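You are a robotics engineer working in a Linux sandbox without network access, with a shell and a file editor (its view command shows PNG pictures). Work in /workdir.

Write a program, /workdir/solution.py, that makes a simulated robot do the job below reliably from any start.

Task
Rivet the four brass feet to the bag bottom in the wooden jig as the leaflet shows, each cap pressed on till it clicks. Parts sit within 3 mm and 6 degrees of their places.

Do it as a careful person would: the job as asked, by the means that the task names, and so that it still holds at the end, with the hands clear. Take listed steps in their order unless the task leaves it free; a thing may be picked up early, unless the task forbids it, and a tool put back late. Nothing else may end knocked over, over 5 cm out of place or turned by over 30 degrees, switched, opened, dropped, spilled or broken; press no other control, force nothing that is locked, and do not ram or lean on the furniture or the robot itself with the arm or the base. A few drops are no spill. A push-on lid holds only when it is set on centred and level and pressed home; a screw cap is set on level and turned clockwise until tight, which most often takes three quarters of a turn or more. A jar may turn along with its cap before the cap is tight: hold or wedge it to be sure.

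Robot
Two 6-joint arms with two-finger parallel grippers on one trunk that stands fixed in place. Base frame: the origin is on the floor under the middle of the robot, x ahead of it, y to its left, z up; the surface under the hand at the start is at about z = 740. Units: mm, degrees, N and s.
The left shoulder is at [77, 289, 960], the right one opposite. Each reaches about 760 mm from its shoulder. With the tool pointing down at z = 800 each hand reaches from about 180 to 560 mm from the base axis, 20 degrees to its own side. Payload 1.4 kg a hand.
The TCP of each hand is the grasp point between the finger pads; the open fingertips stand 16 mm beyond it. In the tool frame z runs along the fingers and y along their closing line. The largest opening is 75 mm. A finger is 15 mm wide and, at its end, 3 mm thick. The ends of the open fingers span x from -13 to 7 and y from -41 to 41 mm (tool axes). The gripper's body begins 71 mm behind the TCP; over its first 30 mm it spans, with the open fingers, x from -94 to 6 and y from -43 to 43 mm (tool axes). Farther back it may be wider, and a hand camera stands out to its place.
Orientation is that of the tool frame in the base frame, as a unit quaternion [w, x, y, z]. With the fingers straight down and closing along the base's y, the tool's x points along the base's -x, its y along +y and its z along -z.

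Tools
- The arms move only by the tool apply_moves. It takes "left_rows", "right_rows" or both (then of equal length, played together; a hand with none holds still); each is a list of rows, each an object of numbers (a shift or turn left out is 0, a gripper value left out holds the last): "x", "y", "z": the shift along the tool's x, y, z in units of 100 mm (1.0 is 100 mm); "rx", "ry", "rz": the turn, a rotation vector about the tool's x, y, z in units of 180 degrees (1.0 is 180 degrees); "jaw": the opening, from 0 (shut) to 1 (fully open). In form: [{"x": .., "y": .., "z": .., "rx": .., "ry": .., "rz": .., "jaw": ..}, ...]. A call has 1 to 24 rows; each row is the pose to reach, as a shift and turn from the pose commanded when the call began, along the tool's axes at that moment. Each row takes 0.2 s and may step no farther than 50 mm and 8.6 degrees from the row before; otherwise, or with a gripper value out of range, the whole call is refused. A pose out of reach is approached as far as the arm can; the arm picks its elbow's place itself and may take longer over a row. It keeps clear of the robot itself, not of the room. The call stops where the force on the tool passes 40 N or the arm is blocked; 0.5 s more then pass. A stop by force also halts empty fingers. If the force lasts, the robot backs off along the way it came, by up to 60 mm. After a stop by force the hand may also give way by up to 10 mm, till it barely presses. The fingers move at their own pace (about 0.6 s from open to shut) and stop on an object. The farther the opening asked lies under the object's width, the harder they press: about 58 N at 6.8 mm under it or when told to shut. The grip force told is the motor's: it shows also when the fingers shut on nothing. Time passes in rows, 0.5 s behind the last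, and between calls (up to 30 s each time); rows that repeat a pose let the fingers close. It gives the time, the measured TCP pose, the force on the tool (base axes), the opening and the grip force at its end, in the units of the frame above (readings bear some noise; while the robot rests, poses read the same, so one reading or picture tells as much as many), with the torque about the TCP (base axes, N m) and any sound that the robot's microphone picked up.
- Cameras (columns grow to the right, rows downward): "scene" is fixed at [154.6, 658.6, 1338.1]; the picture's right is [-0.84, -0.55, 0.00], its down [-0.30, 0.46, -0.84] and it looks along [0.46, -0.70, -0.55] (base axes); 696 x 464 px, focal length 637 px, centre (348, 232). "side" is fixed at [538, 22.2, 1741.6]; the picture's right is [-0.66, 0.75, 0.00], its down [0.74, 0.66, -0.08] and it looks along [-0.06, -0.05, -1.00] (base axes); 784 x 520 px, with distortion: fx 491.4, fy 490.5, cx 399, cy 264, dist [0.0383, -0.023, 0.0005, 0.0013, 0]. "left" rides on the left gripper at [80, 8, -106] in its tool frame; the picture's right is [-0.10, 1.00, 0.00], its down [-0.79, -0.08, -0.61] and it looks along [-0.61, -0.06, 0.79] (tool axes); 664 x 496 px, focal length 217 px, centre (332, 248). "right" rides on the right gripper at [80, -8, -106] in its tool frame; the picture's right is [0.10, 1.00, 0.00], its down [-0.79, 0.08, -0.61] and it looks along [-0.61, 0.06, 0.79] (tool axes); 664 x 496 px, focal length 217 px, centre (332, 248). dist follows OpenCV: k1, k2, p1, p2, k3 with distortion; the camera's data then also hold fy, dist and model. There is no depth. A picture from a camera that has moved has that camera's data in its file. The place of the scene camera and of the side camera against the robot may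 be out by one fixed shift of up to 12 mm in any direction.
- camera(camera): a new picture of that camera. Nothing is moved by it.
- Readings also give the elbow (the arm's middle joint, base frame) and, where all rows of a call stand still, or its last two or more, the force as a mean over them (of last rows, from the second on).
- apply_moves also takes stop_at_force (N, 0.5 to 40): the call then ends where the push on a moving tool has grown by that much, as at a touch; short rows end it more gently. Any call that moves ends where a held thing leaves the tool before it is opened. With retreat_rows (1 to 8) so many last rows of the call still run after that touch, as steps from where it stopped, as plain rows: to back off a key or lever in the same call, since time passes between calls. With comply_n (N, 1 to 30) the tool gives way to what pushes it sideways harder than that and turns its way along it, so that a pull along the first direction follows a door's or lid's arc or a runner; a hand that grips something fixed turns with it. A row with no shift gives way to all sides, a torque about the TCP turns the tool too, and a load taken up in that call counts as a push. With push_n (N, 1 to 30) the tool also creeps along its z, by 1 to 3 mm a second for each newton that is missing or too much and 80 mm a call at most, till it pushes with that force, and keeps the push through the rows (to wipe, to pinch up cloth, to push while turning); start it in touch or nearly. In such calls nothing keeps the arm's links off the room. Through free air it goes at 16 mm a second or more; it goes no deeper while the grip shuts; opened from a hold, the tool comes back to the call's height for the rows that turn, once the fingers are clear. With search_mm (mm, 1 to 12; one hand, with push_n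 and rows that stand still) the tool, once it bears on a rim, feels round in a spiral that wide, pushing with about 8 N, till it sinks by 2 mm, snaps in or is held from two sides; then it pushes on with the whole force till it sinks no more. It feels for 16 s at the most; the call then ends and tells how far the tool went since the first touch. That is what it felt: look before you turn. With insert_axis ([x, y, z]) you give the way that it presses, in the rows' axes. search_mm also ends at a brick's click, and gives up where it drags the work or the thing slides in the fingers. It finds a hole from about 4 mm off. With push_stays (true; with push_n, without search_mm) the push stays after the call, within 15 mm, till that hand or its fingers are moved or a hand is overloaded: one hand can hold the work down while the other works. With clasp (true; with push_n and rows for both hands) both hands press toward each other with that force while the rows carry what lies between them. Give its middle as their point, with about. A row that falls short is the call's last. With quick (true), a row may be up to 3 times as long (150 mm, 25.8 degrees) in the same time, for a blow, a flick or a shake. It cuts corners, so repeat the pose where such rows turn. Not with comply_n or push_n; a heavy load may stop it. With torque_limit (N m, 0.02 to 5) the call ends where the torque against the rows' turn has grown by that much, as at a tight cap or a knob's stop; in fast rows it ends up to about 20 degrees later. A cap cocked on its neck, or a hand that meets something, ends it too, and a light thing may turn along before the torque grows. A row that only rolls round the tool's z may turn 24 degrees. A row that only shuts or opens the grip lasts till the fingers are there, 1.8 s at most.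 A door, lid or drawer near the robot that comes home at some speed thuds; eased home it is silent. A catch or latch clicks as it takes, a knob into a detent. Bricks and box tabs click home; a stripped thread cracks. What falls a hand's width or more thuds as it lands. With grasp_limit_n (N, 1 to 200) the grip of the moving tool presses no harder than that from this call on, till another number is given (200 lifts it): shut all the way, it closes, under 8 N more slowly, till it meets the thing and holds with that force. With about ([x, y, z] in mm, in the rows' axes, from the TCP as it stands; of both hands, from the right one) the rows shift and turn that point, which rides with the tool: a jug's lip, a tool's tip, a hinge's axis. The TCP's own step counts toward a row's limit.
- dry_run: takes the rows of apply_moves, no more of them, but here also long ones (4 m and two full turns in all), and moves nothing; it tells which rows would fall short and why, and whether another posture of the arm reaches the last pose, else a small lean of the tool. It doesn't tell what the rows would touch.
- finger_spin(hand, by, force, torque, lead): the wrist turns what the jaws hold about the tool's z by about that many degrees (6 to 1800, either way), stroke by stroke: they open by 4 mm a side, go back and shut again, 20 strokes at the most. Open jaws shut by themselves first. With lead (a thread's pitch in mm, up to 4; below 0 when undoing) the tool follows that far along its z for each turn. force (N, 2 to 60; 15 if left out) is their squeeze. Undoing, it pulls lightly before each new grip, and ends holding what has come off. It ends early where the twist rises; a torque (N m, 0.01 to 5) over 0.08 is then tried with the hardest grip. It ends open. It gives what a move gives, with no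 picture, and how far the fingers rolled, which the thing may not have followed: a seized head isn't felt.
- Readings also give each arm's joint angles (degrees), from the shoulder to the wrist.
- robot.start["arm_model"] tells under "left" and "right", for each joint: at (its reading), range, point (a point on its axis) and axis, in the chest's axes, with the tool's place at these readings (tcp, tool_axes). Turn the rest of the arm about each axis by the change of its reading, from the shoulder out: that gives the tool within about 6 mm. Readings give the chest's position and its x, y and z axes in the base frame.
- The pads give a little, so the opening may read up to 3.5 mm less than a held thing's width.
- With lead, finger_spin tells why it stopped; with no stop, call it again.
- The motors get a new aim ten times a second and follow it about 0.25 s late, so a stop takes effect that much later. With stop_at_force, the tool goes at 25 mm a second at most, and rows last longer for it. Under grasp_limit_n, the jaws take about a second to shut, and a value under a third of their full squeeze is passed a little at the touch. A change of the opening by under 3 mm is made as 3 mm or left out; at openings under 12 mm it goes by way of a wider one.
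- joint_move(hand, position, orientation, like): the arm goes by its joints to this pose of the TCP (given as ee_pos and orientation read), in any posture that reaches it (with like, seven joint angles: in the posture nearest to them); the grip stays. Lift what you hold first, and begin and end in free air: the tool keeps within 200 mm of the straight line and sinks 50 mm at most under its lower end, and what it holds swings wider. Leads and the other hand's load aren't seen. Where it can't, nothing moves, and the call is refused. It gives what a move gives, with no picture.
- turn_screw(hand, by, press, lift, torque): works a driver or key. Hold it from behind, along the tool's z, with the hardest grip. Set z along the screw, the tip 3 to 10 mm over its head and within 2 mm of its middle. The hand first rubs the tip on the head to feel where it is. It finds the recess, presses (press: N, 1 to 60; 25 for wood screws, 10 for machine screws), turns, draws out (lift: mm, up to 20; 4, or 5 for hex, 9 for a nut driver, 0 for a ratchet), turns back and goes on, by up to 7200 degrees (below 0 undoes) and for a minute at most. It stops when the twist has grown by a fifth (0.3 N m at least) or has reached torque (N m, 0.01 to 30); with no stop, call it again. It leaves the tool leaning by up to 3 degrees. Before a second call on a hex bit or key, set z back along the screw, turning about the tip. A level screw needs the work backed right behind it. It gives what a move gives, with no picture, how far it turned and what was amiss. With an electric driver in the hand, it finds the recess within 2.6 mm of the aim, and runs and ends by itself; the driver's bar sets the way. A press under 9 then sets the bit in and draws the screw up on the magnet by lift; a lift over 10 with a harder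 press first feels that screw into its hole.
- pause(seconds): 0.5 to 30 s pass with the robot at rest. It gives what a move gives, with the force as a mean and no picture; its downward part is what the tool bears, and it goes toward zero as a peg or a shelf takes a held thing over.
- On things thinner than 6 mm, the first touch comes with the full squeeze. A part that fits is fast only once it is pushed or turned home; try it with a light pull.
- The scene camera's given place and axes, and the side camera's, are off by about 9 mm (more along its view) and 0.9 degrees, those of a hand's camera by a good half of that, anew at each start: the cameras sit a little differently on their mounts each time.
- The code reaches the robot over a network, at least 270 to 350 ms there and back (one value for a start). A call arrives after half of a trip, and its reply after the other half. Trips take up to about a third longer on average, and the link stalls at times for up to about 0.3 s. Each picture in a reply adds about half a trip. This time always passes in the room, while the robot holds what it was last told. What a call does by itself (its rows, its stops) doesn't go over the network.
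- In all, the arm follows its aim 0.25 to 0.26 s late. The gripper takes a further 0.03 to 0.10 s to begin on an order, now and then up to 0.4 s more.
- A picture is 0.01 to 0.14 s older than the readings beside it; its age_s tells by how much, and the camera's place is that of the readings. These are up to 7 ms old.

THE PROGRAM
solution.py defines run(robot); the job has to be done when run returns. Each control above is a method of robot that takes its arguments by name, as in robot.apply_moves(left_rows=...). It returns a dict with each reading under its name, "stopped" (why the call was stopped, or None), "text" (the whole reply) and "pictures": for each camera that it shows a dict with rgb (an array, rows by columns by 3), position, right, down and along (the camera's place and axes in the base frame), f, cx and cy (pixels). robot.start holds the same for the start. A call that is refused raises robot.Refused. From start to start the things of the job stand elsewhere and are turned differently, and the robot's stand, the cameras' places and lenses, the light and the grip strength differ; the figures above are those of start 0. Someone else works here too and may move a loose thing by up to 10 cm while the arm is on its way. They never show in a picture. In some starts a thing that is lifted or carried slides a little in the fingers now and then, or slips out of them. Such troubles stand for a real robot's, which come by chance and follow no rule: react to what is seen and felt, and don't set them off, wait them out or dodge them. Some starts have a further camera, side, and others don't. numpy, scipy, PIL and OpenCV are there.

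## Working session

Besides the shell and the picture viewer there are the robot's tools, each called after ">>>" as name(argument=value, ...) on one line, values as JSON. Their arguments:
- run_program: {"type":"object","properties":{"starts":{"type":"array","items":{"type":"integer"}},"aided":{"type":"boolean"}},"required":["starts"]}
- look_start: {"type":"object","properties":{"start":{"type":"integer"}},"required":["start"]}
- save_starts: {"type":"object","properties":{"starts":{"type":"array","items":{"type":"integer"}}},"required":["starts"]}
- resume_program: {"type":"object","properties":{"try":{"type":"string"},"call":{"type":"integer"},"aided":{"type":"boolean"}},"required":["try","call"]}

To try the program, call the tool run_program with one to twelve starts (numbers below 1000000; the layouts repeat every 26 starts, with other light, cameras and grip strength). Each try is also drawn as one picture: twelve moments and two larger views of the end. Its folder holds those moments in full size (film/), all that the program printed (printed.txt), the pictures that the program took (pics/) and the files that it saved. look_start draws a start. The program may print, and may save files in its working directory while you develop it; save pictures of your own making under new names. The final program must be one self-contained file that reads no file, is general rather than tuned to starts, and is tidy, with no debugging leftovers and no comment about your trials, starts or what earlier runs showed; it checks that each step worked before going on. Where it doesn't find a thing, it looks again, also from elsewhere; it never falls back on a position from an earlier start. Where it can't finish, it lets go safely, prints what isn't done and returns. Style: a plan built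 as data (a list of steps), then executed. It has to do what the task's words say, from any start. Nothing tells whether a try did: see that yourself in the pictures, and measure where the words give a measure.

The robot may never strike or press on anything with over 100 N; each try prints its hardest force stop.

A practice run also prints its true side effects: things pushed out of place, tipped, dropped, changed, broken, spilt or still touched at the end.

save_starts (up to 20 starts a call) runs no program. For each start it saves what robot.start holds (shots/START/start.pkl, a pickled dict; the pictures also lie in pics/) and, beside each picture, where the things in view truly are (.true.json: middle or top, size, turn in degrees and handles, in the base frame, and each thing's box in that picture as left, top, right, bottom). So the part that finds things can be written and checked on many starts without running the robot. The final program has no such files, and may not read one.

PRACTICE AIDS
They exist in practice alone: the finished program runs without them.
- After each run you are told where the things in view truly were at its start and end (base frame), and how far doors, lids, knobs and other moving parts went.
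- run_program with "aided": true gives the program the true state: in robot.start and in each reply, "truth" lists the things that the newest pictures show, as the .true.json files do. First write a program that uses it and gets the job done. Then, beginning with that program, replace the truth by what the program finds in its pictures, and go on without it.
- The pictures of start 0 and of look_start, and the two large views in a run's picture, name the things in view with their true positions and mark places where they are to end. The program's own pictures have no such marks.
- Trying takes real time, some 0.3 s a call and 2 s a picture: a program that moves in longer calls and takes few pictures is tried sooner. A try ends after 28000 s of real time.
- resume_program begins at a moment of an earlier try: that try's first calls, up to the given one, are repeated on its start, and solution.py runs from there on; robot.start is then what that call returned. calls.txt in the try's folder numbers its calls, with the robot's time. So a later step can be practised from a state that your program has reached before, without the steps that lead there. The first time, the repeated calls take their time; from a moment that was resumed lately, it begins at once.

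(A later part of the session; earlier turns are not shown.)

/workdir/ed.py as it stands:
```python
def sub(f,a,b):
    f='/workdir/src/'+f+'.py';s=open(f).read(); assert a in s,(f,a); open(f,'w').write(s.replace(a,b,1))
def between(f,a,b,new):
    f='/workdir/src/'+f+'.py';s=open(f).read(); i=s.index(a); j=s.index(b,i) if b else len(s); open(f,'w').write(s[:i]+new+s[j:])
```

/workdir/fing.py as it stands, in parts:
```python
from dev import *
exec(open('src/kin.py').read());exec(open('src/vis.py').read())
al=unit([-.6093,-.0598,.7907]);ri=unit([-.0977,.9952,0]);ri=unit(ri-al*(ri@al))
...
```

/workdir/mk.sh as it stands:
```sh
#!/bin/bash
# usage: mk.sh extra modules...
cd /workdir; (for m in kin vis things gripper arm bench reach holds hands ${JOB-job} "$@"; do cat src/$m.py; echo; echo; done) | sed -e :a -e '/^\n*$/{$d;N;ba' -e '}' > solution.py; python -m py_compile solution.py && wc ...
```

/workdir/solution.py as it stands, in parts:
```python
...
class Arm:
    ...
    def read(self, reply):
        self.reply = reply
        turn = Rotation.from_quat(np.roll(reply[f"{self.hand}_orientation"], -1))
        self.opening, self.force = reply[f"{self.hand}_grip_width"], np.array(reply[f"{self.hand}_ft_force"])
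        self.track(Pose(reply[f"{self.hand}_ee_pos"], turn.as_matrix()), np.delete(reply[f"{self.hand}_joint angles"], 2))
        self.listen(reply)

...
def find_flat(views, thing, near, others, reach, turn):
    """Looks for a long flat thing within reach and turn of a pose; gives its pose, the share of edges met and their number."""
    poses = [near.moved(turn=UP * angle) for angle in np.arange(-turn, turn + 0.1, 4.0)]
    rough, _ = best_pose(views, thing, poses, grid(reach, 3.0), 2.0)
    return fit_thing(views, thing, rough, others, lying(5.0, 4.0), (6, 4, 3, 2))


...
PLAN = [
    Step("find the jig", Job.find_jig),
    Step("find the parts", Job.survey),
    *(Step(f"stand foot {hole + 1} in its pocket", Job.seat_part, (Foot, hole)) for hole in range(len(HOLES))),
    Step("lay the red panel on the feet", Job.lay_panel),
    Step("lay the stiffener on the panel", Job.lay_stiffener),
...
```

```bash
cd /workdir; cat src/job.py; sed -n 180,200p src/bench.py
```

```text
class Job:
    """The steps of the job.  Each raises Trouble unless it has seen that it worked, and may be begun again."""

    def __init__(self, robot):
        self.arms = [Arm(robot, hand) for hand in SIDE]
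        self.bench = Bench()
        self.missed_at, self.clicks_before = None, 0

    def turn_to(self, arm):
        """Gets the other arm out of this one's way."""
        for other in self.arms:
            if other is not arm:
                park(other, self.bench.things)

    def nearest_arm(self, point):
        return min(self.arms, key=lambda arm: np.linalg.norm(point - arm_base(arm.hand)) + 0.1 * np.linalg.norm(point - arm.tool.p))

    def tour(self, arm, stops):
        """Views from this arm; each stop is a target, a distance, a swing and a lean."""
        self.turn_to(arm)
        return [view for stop in stops for view in look_at(self.bench, arm, *stop)]

    def look_round(self, point):
        """Views of a point and what lies round it."""
        return self.tour(self.nearest_arm(point), [((*point[:2], REST_Z), *stop) for stop in ((290, 0, 10), (210, 45, 15), (210, -45, 15), (220, 0, 35))])

    def look_all_over(self):
        return [view for arm in self.arms for view in self.tour(
            arm, [((x, y * SIDE[arm.hand], TABLE_Z), 260, 0, lean) for x, lean in ((330, 0), (490, 10), (660, 30)) for y in (50, 210, 370)])]

    def find_jig(self):
        bench = self.bench
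        for arm in self.arms:
            for y, distance, swing in ((30, 340, 0), (-40, 300, 30), (60, 380, -30)):
                near = np.array([480.0, y * SIDE[arm.hand], REST_Z])
                for view in self.tour(arm, [(near, distance, swing, 15)]):
                    bench.find_jig(view, near)
                    if bench.jig:
                        return bench.anchor(arm, view)
        raise Trouble("the jig is not to be seen")

    def survey(self):
        """Calibrates each arm on the jig and finds everything else."""
        bench, views, jig = self.bench, [], self.bench.jig.pose.p
        for arm in self.arms:
            side = SIDE[arm.hand]
            own = self.tour(arm, [(jig, 330, 0, 15), (jig, 270, 45, 5), (jig, 270, -45, 25), ((620, 260 * side, TABLE_Z), 300, 0, 25),
                                  ((340, 260 * side, TABLE_Z), 300, 0, 0), ((330, 0, TABLE_Z), 260, 0, 0),
                                  (jig + (130, 0, 0), 230, 0, 30), (jig, 190, 20, 20)])
            bench.calibrate(arm, own)
            views += own
        for _ in range(2):
            bench.find_plates(views)
            if bench.rest:
                bench.find_scenery(views)
                bench.find_parts(views)
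            if len(bench.feet + bench.caps) == 2 * len(HOLES):
                return
            views += self.look_all_over()
        if not bench.rest:
            raise Trouble("the red panel and the stiffener are not to be seen")

    def seek(self, kind):
        """Looks for the parts of a kind that are missing: first where one was last seen, then all over."""
        parts, views = self.bench.parts(kind), []
        for more_views, least in ((lambda: [] if self.missed_at is None else self.look_round(self.missed_at), 0.3), (self.look_all_over, 0.15)):
            views += more_views() if len(parts) < len(HOLES) else []
            while views and len(parts) < len(HOLES) and (part := self.bench.find_stray(views, kind, self.missed_at, least)):
                parts.append(part)

    def standing(self, kind):
        """The parts of a kind that stand; finds those that are missing and stands up those that lie."""
        parts = self.bench.parts(kind)
        for _ in range(9):
            self.seek(kind)
            fallen = next((part for part in parts if not part.upright), None)
            if not fallen:
                break
            self.stage(fallen, self.seat_of(kind))
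            self.forget(fallen)
        return [part for part in parts if part.upright]

    def forget(self, part):
        self.bench.parts(type(part)).remove(part)
        self.missed_at = part.pose.p

    def seat_of(self, kind, hole=None):
        return self.bench.jig.pose @ Pose(UP * kind.seat_height + (0.0 if hole is None else HOLES[hole]))

    def carry(self, thing, hold, seat, entry=0.0):
        """Takes a thing to a seat, or back again where it doesn't go in."""
        bench, arm = self.bench, hold.arm
        if not arm:
            raise Trouble(f"neither hand can take the {thing.name}")
        self.turn_to(arm)
        take(bench, thing, hold)
        origin = thing.pose
        lift(bench, arm)
        try:
            put(bench, arm, seat, entry)
        except Trouble as trouble:
            if not isinstance(trouble, Lost):
                put(bench, arm, origin)
                let_go(arm)
            raise
        let_go(arm)
        thing.pose = seat

    def stage(self, part, seat):
        """Sets a part down, as upright as the grip allows, at a free place from which it goes easily to its seat."""
        bench = self.bench
        hold = best_hold(self.arms, part, None, bench.things)
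        if not hold.arm:
            raise Lost(part, "can't be taken as it seems to lie")
        tilt = 0.0 if part.upright else tilt_left(part, hold.grip)
        tilted = rot([0, 1, 0], tilt)
        stance = Pose(-UP * (part.hull @ tilted[2]).min(), tilted)
        others = [thing for thing in bench.things if thing is not part]
        spots = [flat_pose(x, y, TABLE_Z) for x in range(300, 581, 20) for y in range(-320, 321, 20)]
        spots = [spot for spot in spots if min(thing.distance(spot.p + 6.0 * UP) for thing in others) > 40.0 and bench.in_work_area(spot.p)]
        spots.sort(key=lambda spot: np.linalg.norm(spot.p - seat.p + (70.0, 0.0, 0.0)) + 0.3 * np.linalg.norm(spot.p - part.pose.p))
        for most, stride in ((3.5, 1), (12.0, 3), (math.inf, 5)):
            for spot in spots[::stride]:
                cost, turned = best_turn(hold.arm, part, spot @ stance, hold.grip, part.jaws(hold.grip).release, others, 2.0)
                if cost < 3.0 and best_hold(self.arms, type(part)(spot if abs(tilt) < SELF_RIGHTING else turned), seat if part.upright else None, others, most).arm:
                    return self.carry(part, hold, turned)
        raise Trouble(f"there is no free place for the {part.name}")

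    def fetch(self, parts, seat):
        """Takes the handiest of these parts to a seat; gives the part and the arm."""
        def handiest(goal, most):
            return min(((part, best_hold(self.arms, part, goal, self.bench.things, most)) for part in parts), key=lambda option: option[1].cost)

        part, hold = handiest(seat, 4.5)
        if not hold.arm:
            part = handiest(None, math.inf)[0]
            self.stage(part, seat)
            hold = best_hold(self.arms, part, seat, self.bench.things)
        self.carry(part, hold, seat, part.entry)
        return part, hold.arm

    def confirm(self, arm, thing, seat):
        inspect(self.bench, arm, thing)
        if not sits_at(thing, seat):
            raise Lost(thing)

    def seat_part(self, kind, hole):
        """Sees to it that a part sits at a hole, and gives the part."""
        seat, parts = self.seat_of(kind, hole), self.standing(kind)
        part = next((part for part in parts if sits_at(part, seat)), None)
        if not part:
            loose = [part for part in parts if not any(sits_at(part, self.seat_of(kind, other)) for other in range(len(HOLES)))]
            if not loose:
                raise Trouble(f"a {kind.name} is missing")
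            part, arm = self.fetch([part for part in loose if np.linalg.norm(part.pose.p - seat.p) < 24.0] or loose, seat)
            self.confirm(arm, part, seat)
        part.pose = seat
        return part

    def rivet(self, hole):
        """Pushes a cap onto a post and, unless it has clicked by then, presses it till it does."""
        cap = self.seat_part(Cap, hole)
        if self.clicks() == self.clicks_before:
            hold = best_press(self.arms, cap, self.bench.things)
            if not hold.arm:
                raise Trouble("neither hand can press the cap")
            self.turn_to(hold.arm)
            press_home(self.bench, hold)
            if self.clicks() == self.clicks_before:
                self.confirm(hold.arm, cap, cap.pose)
                raise Trouble("the cap did not click")
        self.clicks_before = self.clicks()

    def clicks(self):
        return sum(arm.clicks for arm in self.arms)

    def lay_flat(self, plate):
        """Pinches a plate that lies aslant by its raised edge and lets it down on the rest; tells whether a hand can."""
        bench, far_edge = self.bench, Pose((0.0, plate.width / 2, 0.0))
        for tilt in (25.0, 35.0, 45.0):
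            shelf = bench.rest.shelf @ far_edge @ Pose(R=rot([1, 0, 0], -tilt)) @ far_edge.inv()
            hold = best_hold(self.arms, plate, shelf, bench.things, 12.0, ways=face_grips)
            if hold.arm:
                self.carry(plate, hold, shelf)
                self.look_for(plate)
                return True
        return False

    def bring_nearer(self, plate, seat):
        """Slides the rest, or perches the plate on the posts, so that a hand can take it by its middle."""
        bench = self.bench
        perch = bench.jig.pose @ PERCH
        relay = best_hold(self.arms, plate, perch, bench.things, fall=10.0)
        if bench.rest.carries(plate):
            slides = Slides(bench.rest, bench.things)
            found = slides.best_for(self.arms, plate, seat, min(relay.cost - 1.0, 14.0))
            if found:
                self.turn_to(found[1].arm)
                return slide(bench, slides, *found)
        if plate.tilt > 10.0 and relay.cost > 8.0 and self.lay_flat(plate):
            return
        caps = [cap for cap in bench.caps if cap.pose.p[0] > bench.jig.pose.p[0] and bench.rest.distance(cap.pose.p) < 220.0]
        if caps and not relay.arm:
            return self.stage(min(caps, key=lambda cap: bench.rest.distance(cap.pose.p)), self.seat_of(Cap))
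        self.carry(plate, relay, perch)

    def check_feet(self):
        """Sees that all feet stand in their pockets, after standing there again those that were knocked out."""
        bench = self.bench
        feet = [self.seat_part(Foot, hole) for hole in range(len(HOLES))]
        for pair in (feet[0::2], feet[1::2]):
            middle = (pair[0].pose.p + pair[1].pose.p) / 2
            arm = self.nearest_arm(middle)
            self.turn_to(arm)
            views = from_two_sides(bench, arm, middle)
            for foot in pair:
                seat = foot.pose
                if not (measure(bench, views, foot) and sits_at(foot, seat)):
                    raise Lost(foot)
                foot.pose = seat

    def lay_panel(self):
        bench, panel = self.bench, self.bench.panel
        in_the_way = bench.jig.distance(panel.pose(panel.hull)).min() < 25.0
        if in_the_way and len(bench.feet) < len(HOLES):
            self.carry(panel, best_hold(self.arms, panel, bench.rest.shelf, bench.things, fall=12.0), bench.rest.shelf)
            in_the_way = False
        if not in_the_way:
            self.check_feet()
        self.lay_plate(panel)

    def lay_stiffener(self):
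        self.lay_plate(self.bench.stiffener)

    def lay_plate(self, plate):
        seat = self.seat_of(plate)
        for _ in range(0 if sits_at(plate, seat) else 5):
            hold = best_hold(self.arms, plate, seat, self.bench.things, 6.0)
            if hold.arm:
                self.carry(plate, hold, seat, plate.entry)
                self.confirm(hold.arm, plate, seat)
                break
            self.bring_nearer(plate, seat)
        if not sits_at(plate, seat):
            raise Trouble(f"the {plate.name} is out of reach")
        plate.pose = min((seat.moved(turn=UP * turn) for turn in plate.turns), key=lambda pose: np.abs(pose.offset_to(plate.pose)).sum())
        self.clicks_before = self.clicks()

    def return_rest(self):
        bench, rest = self.bench, self.bench.rest

        def astray():
            return np.linalg.norm(rest.home.offset_to(rest.pose)[[0, 1, 5]] * (1.0, 1.0, 1.7)) > 25.0

        if astray():
            slides = Slides(rest, bench.things)
            way = slides.way(slides.cell(rest.home, np.isfinite(slides.lengths)))
            hold = slides.best_drag(self.arms, way)
            if hold.arm and len(way) > 1:
                self.turn_to(hold.arm)
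                slide(bench, slides, way, hold)
        if astray():
            raise Trouble("the rest is not back in its place")

    def check_work(self):
        """Looks at the finished bottom from both hands."""
        bench = self.bench
        for arm in self.arms:
            self.turn_to(arm)
            inspect(bench, arm, bench.stiffener)
            if sits_at(bench.stiffener, self.seat_of(Stiffener)):
                return
        raise Trouble("the bottom does not lie flat in the jig")

    def withdraw(self):
        for arm in sorted(self.arms, key=lambda arm: abs(arm.tool.p[1])):
            park(arm, self.bench.things, RESTING)

    def recover(self, trouble):
        """Frees the hands, and looks for what was lost."""
        bench = self.bench
        lost = [trouble.thing] if isinstance(trouble, Lost) else []
        for arm in self.arms:
            if arm.load and arm.load not in lost:
                lost.append(arm.load)
                arm.lower_to_touch()
            if arm.load:
                let_go(arm)
            if arm.tool.p[2] < TABLE_Z + 130.0:
                rise(arm, 20.0)
        for arm in self.arms:
            arm.regain_aim()
        for thing in lost:
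            if isinstance(thing, Part):
                self.forget(thing)
                bench.blanks.append(thing.pose.p)
            else:
                self.look_for(thing)

    def look_for(self, thing):
        """Finds a plate or the rest again, and looks what else has been shifted with it."""
        bench, views = self.bench, self.look_round(thing.pose.p)
        if not bench.find_again(views, thing):
            views = self.look_all_over()
            bench.find_again(best_views(views, thing.pose.p, [], 4), thing)
        for other in (bench.rest, bench.panel, bench.stiffener):
            if other is not thing and (other is bench.rest or bench.rest.carries(other)):
                refit(bench, views, other, 21.0)
        if thing is bench.panel:
            for foot in [foot for foot in bench.feet if is_gone(bench, views, foot)]:
                self.forget(foot)


Step = namedtuple("Step", "goal action arguments vital", defaults=((), True))
PLAN = [
    Step("find the jig", Job.find_jig),
    Step("find the parts", Job.survey),
    *(Step(f"stand foot {hole + 1} in its pocket", Job.seat_part, (Foot, hole)) for hole in range(len(HOLES))),
    Step("lay the red panel on the feet", Job.lay_panel),
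    Step("lay the stiffener on the panel", Job.lay_stiffener),
    Step("put the panel rest back", Job.return_rest, vital=False),
    *(Step(f"press cap {hole + 1} on till it clicks", Job.rivet, (hole,), vital=False) for hole in range(len(HOLES))),
    Step("see that the bottom lies flat in the jig", Job.check_work, vital=False),
    Step("take the hands clear", Job.withdraw),
]
TRIES = 8


def attempt(job, step, troubles):
    """Tries a step, recovering after each trouble; tells whether it got done."""
    for arm in job.arms:
        arm.balks.clear()
    for _ in range(TRIES):
        try:
            step.action(job, *step.arguments)
            return True
        except troubles as trouble:
            print(f"{step.goal}: {trouble}")
            try:
                job.recover(trouble)
            except troubles as further:
                print(f"recovering: {further}")
    return False


def run(robot):
    job, troubles, undone = Job(robot), (Trouble, robot.Refused), []
    for step in PLAN:
        blocked = step is not PLAN[-1] and any(earlier.vital for earlier in undone)
        if blocked or not attempt(job, step, troubles):
            undone.append(step)
    print("Not done: " + "; ".join(step.goal for step in undone) if undone else "All four feet are riveted.")
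            arm.load.pose = arm.tool @ arm.grip
        return view

    def find_plates(self, views):
        """Finds the panel, the stiffener behind it and the rest that they lie on."""
        near = self.jig.pose.moved((100.0, 0.0, REST_Z - self.jig.pose.p[2]))
        plates = []
        for kind, reach, turn in ((Panel, 160.0, 12.0), (Stiffener, 40.0, 4.0)):
            plate = kind(near)
            for _ in range(2):
                chosen = best_views(views, plate.pose.p, [], 4)
                if not chosen:
                    return
                plate.pose, share, count = find_flat(chosen, plate, plate.pose, [self.jig] + plates, reach, turn)
                reach, turn = 12.0, 4.0
            if share < 0.5:
                return
            plates.append(plate)
            near = plate.pose @ Pose((0.0, 87.0, 0.0))
        self.panel, self.stiffener = plates
        self.rest = Rest(self.panel.pose @ Pose((0.0, 45.0, 0.0)))
```

```bash
cd /workdir; for s in 122 123 124; do echo == $s; cat runs/047_start$s/printed.txt; grep -n -i -B3 -A3 "not where\|trouble" runs/047_start$s/log.txt | cut -c1-220 | head -50; done
```

```text
== 122
stand foot 4 in its pocket: the foot is not where it was
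press cap 1 on till it clicks: the cap is not where it was
All four feet are riveted.
calls 375 cpu 120
211-   load at [560.6 114.2 759.5] tilt 0.4 grip [ 9.52  0.01 34.91]
212- PUT foot at [441.7  56.9 750.2]
213-  CALL #117 t211 F[-0. -0. -0.] w0.0 g46 {} ['stopped in row 4 (left hand): the held thing left the tool; the commanded pose is now the measured one'] [544.5, 103.2, 839.6]
214:  !! play Lost('the foot is not where it was')
215:  !! put Lost('the foot is not where it was')
216: RECOVER #117 Lost('the foot is not where it was')
217-  CALL #120 t215 F[-1.  0. -0.] w21.0 g0 {'position': [543.7, 104.7, 870.8]} [] [543.6, 104.6, 870.9]
218-  CALL #121 t216 F[-1. -0.  0.] w75.0 g0 {'position': [302.9, -433.4, 931.5]} [] [302.3, -433.3, 931.5]
219- TRUTH []
--
409-    cam [ 0.3  -0.39  0.16 -0.04 -0.   -0.06] share 0.98 n230
410-  look #248 anchored
411-    fit cap [ 376.5 -167.3  740. ] d[0.7  6.99 0.   0.   0.   0.  ] share 0.04 n54
412:  !! take Lost('the cap is not where it was')
413: RECOVER #248 Lost('the cap is not where it was')
414-  CALL #250 t502 F[-1. -0. -0.] w24.0 g0 {'position': [301.0, 426.0, 930.0]} [] [301.0, 425.8, 929.9]
415-  CALL #251 t503 F[-0.  0. -0.] w29.1 g0 {'position': [390.5, -163.2, 856.4]} [] [390.4, -163.4, 856.0]
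416- TRUTH []
== 123
lay the red panel on the feet: the red panel is not where it was
All four feet are riveted.
calls 346 cpu 70
260-   load at [554.1 -14.8 773.4] tilt 0.3 grip [19.9  -0.04 21.68]
261- PUT red panel at [461.2  -6.9 764.3]
262-  CALL #149 t277 F[ 3.  1. -1.] w42.8 g0 {} ['stopped in row 10 (right hand): the held thing left the tool; the commanded pose is now the measured one'] [462.7, -50.9, 811.1]
263:  !! play Lost('the red panel is not where it was')
264:  !! put Lost('the red panel is not where it was')
265: RECOVER #149 Lost('the red panel is not where it was')
266-  CALL #153 t283 F[-0.  0. -1.] w20.7 g0 {'position': [333.2, 423.8, 930.5]} [] [333.1, 423.7, 930.5]
267-  CALL #154 t284 F[0. 1. 0.] w68.0 g0 {'position': [462.7, -51.2, 860.4]} [] [462.8, -51.0, 860.8]
268-    cam [ 0.21 -0.24  0.07 -0.02 -0.04 -0.08] share 0.87 n140
== 124
stand foot 2 in its pocket: the foot is not where it was
All four feet are riveted.
calls 353 cpu 81
122-    cam [-0.01  0.04  0.09 -0.02  0.05  0.03] share 0.99 n289
123-  look #65 anchored
124-    fit foot [ 371.  -216.2  740. ] d[-1.4  2.1  0.   0.   0.   0. ] share 0.00 n43
125:  !! take Lost('the foot is not where it was')
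126: RECOVER #65 Lost('the foot is not where it was')
127-  CALL #67 t129 F[ 0. -0.  0.] w75.0 g0 {'position': [262.4, 430.1, 927.9]} [] [261.6, 429.4, 927.8]
128-  CALL #68 t130 F[0. 0. 1.] w25.6 g0 {'position': [374.3, -216.7, 851.7]} [] [374.6, -216.9, 851.6]
129- TRUTH []
```

View /workdir/runs/047_start122/film.png

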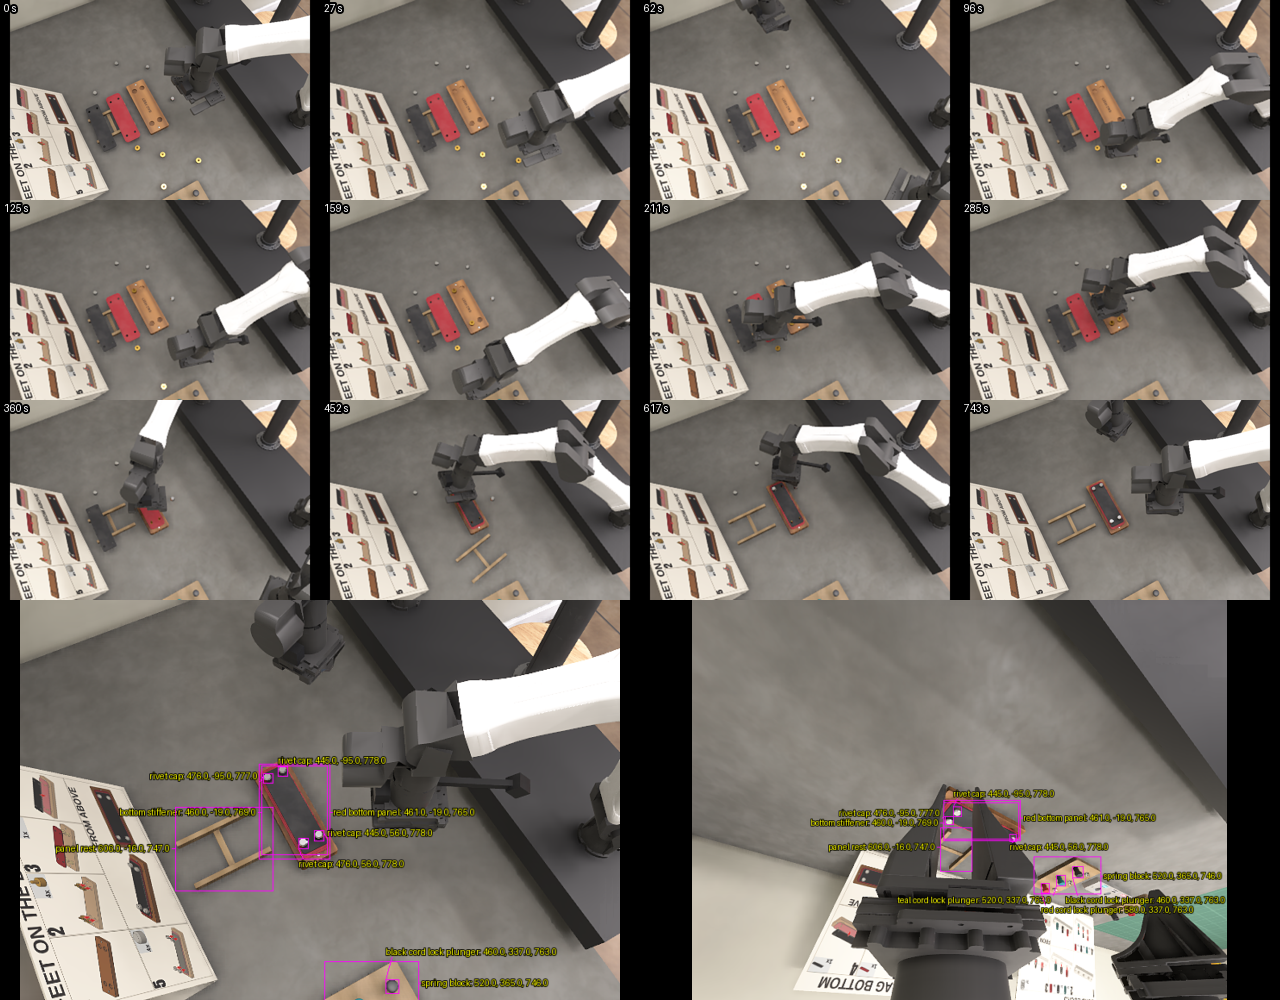

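```bash
cd /workdir; cp -r src src_047; python - <<'E'
from ed import *
sub('bench','plate.pose, share, count = find_flat(chosen','plate.pose, share, _ = find_flat(chosen')
s=open('src/kin.py').read()
doc='''"""Rivets four brass feet to a bag bottom in a wooden jig: feet, red panel, stiffener, then the caps.

Things are found by fitting models to the hand cameras' pictures, with the jig as the common landmark.
The job is the list PLAN at the end of the file.  Units: mm, degrees, N.
"""
'''
open('src/kin.py','w').write(doc+s)
E
./mk.sh; grep -n "open(\|pickle\|truth\|devlog\|imwrite" solution.py | head; grep -n "#" solution.py | head -20; grep -n "print(" solution.py; python -m pyflakes solution.py 2>&1 | head; md5sum solution.py
```

```text
2250 solution.py
2236:            print(f"{step.goal}: {trouble}")
2240:                print(f"recovering: {further}")
2250:    print("Not done: " + "; ".join(step.goal for step in undone) if undone else "All four feet are riveted.")
python3.13: No module named pyflakes
ac1c7382120eb39fe5a2437413bb6739  solution.py
```

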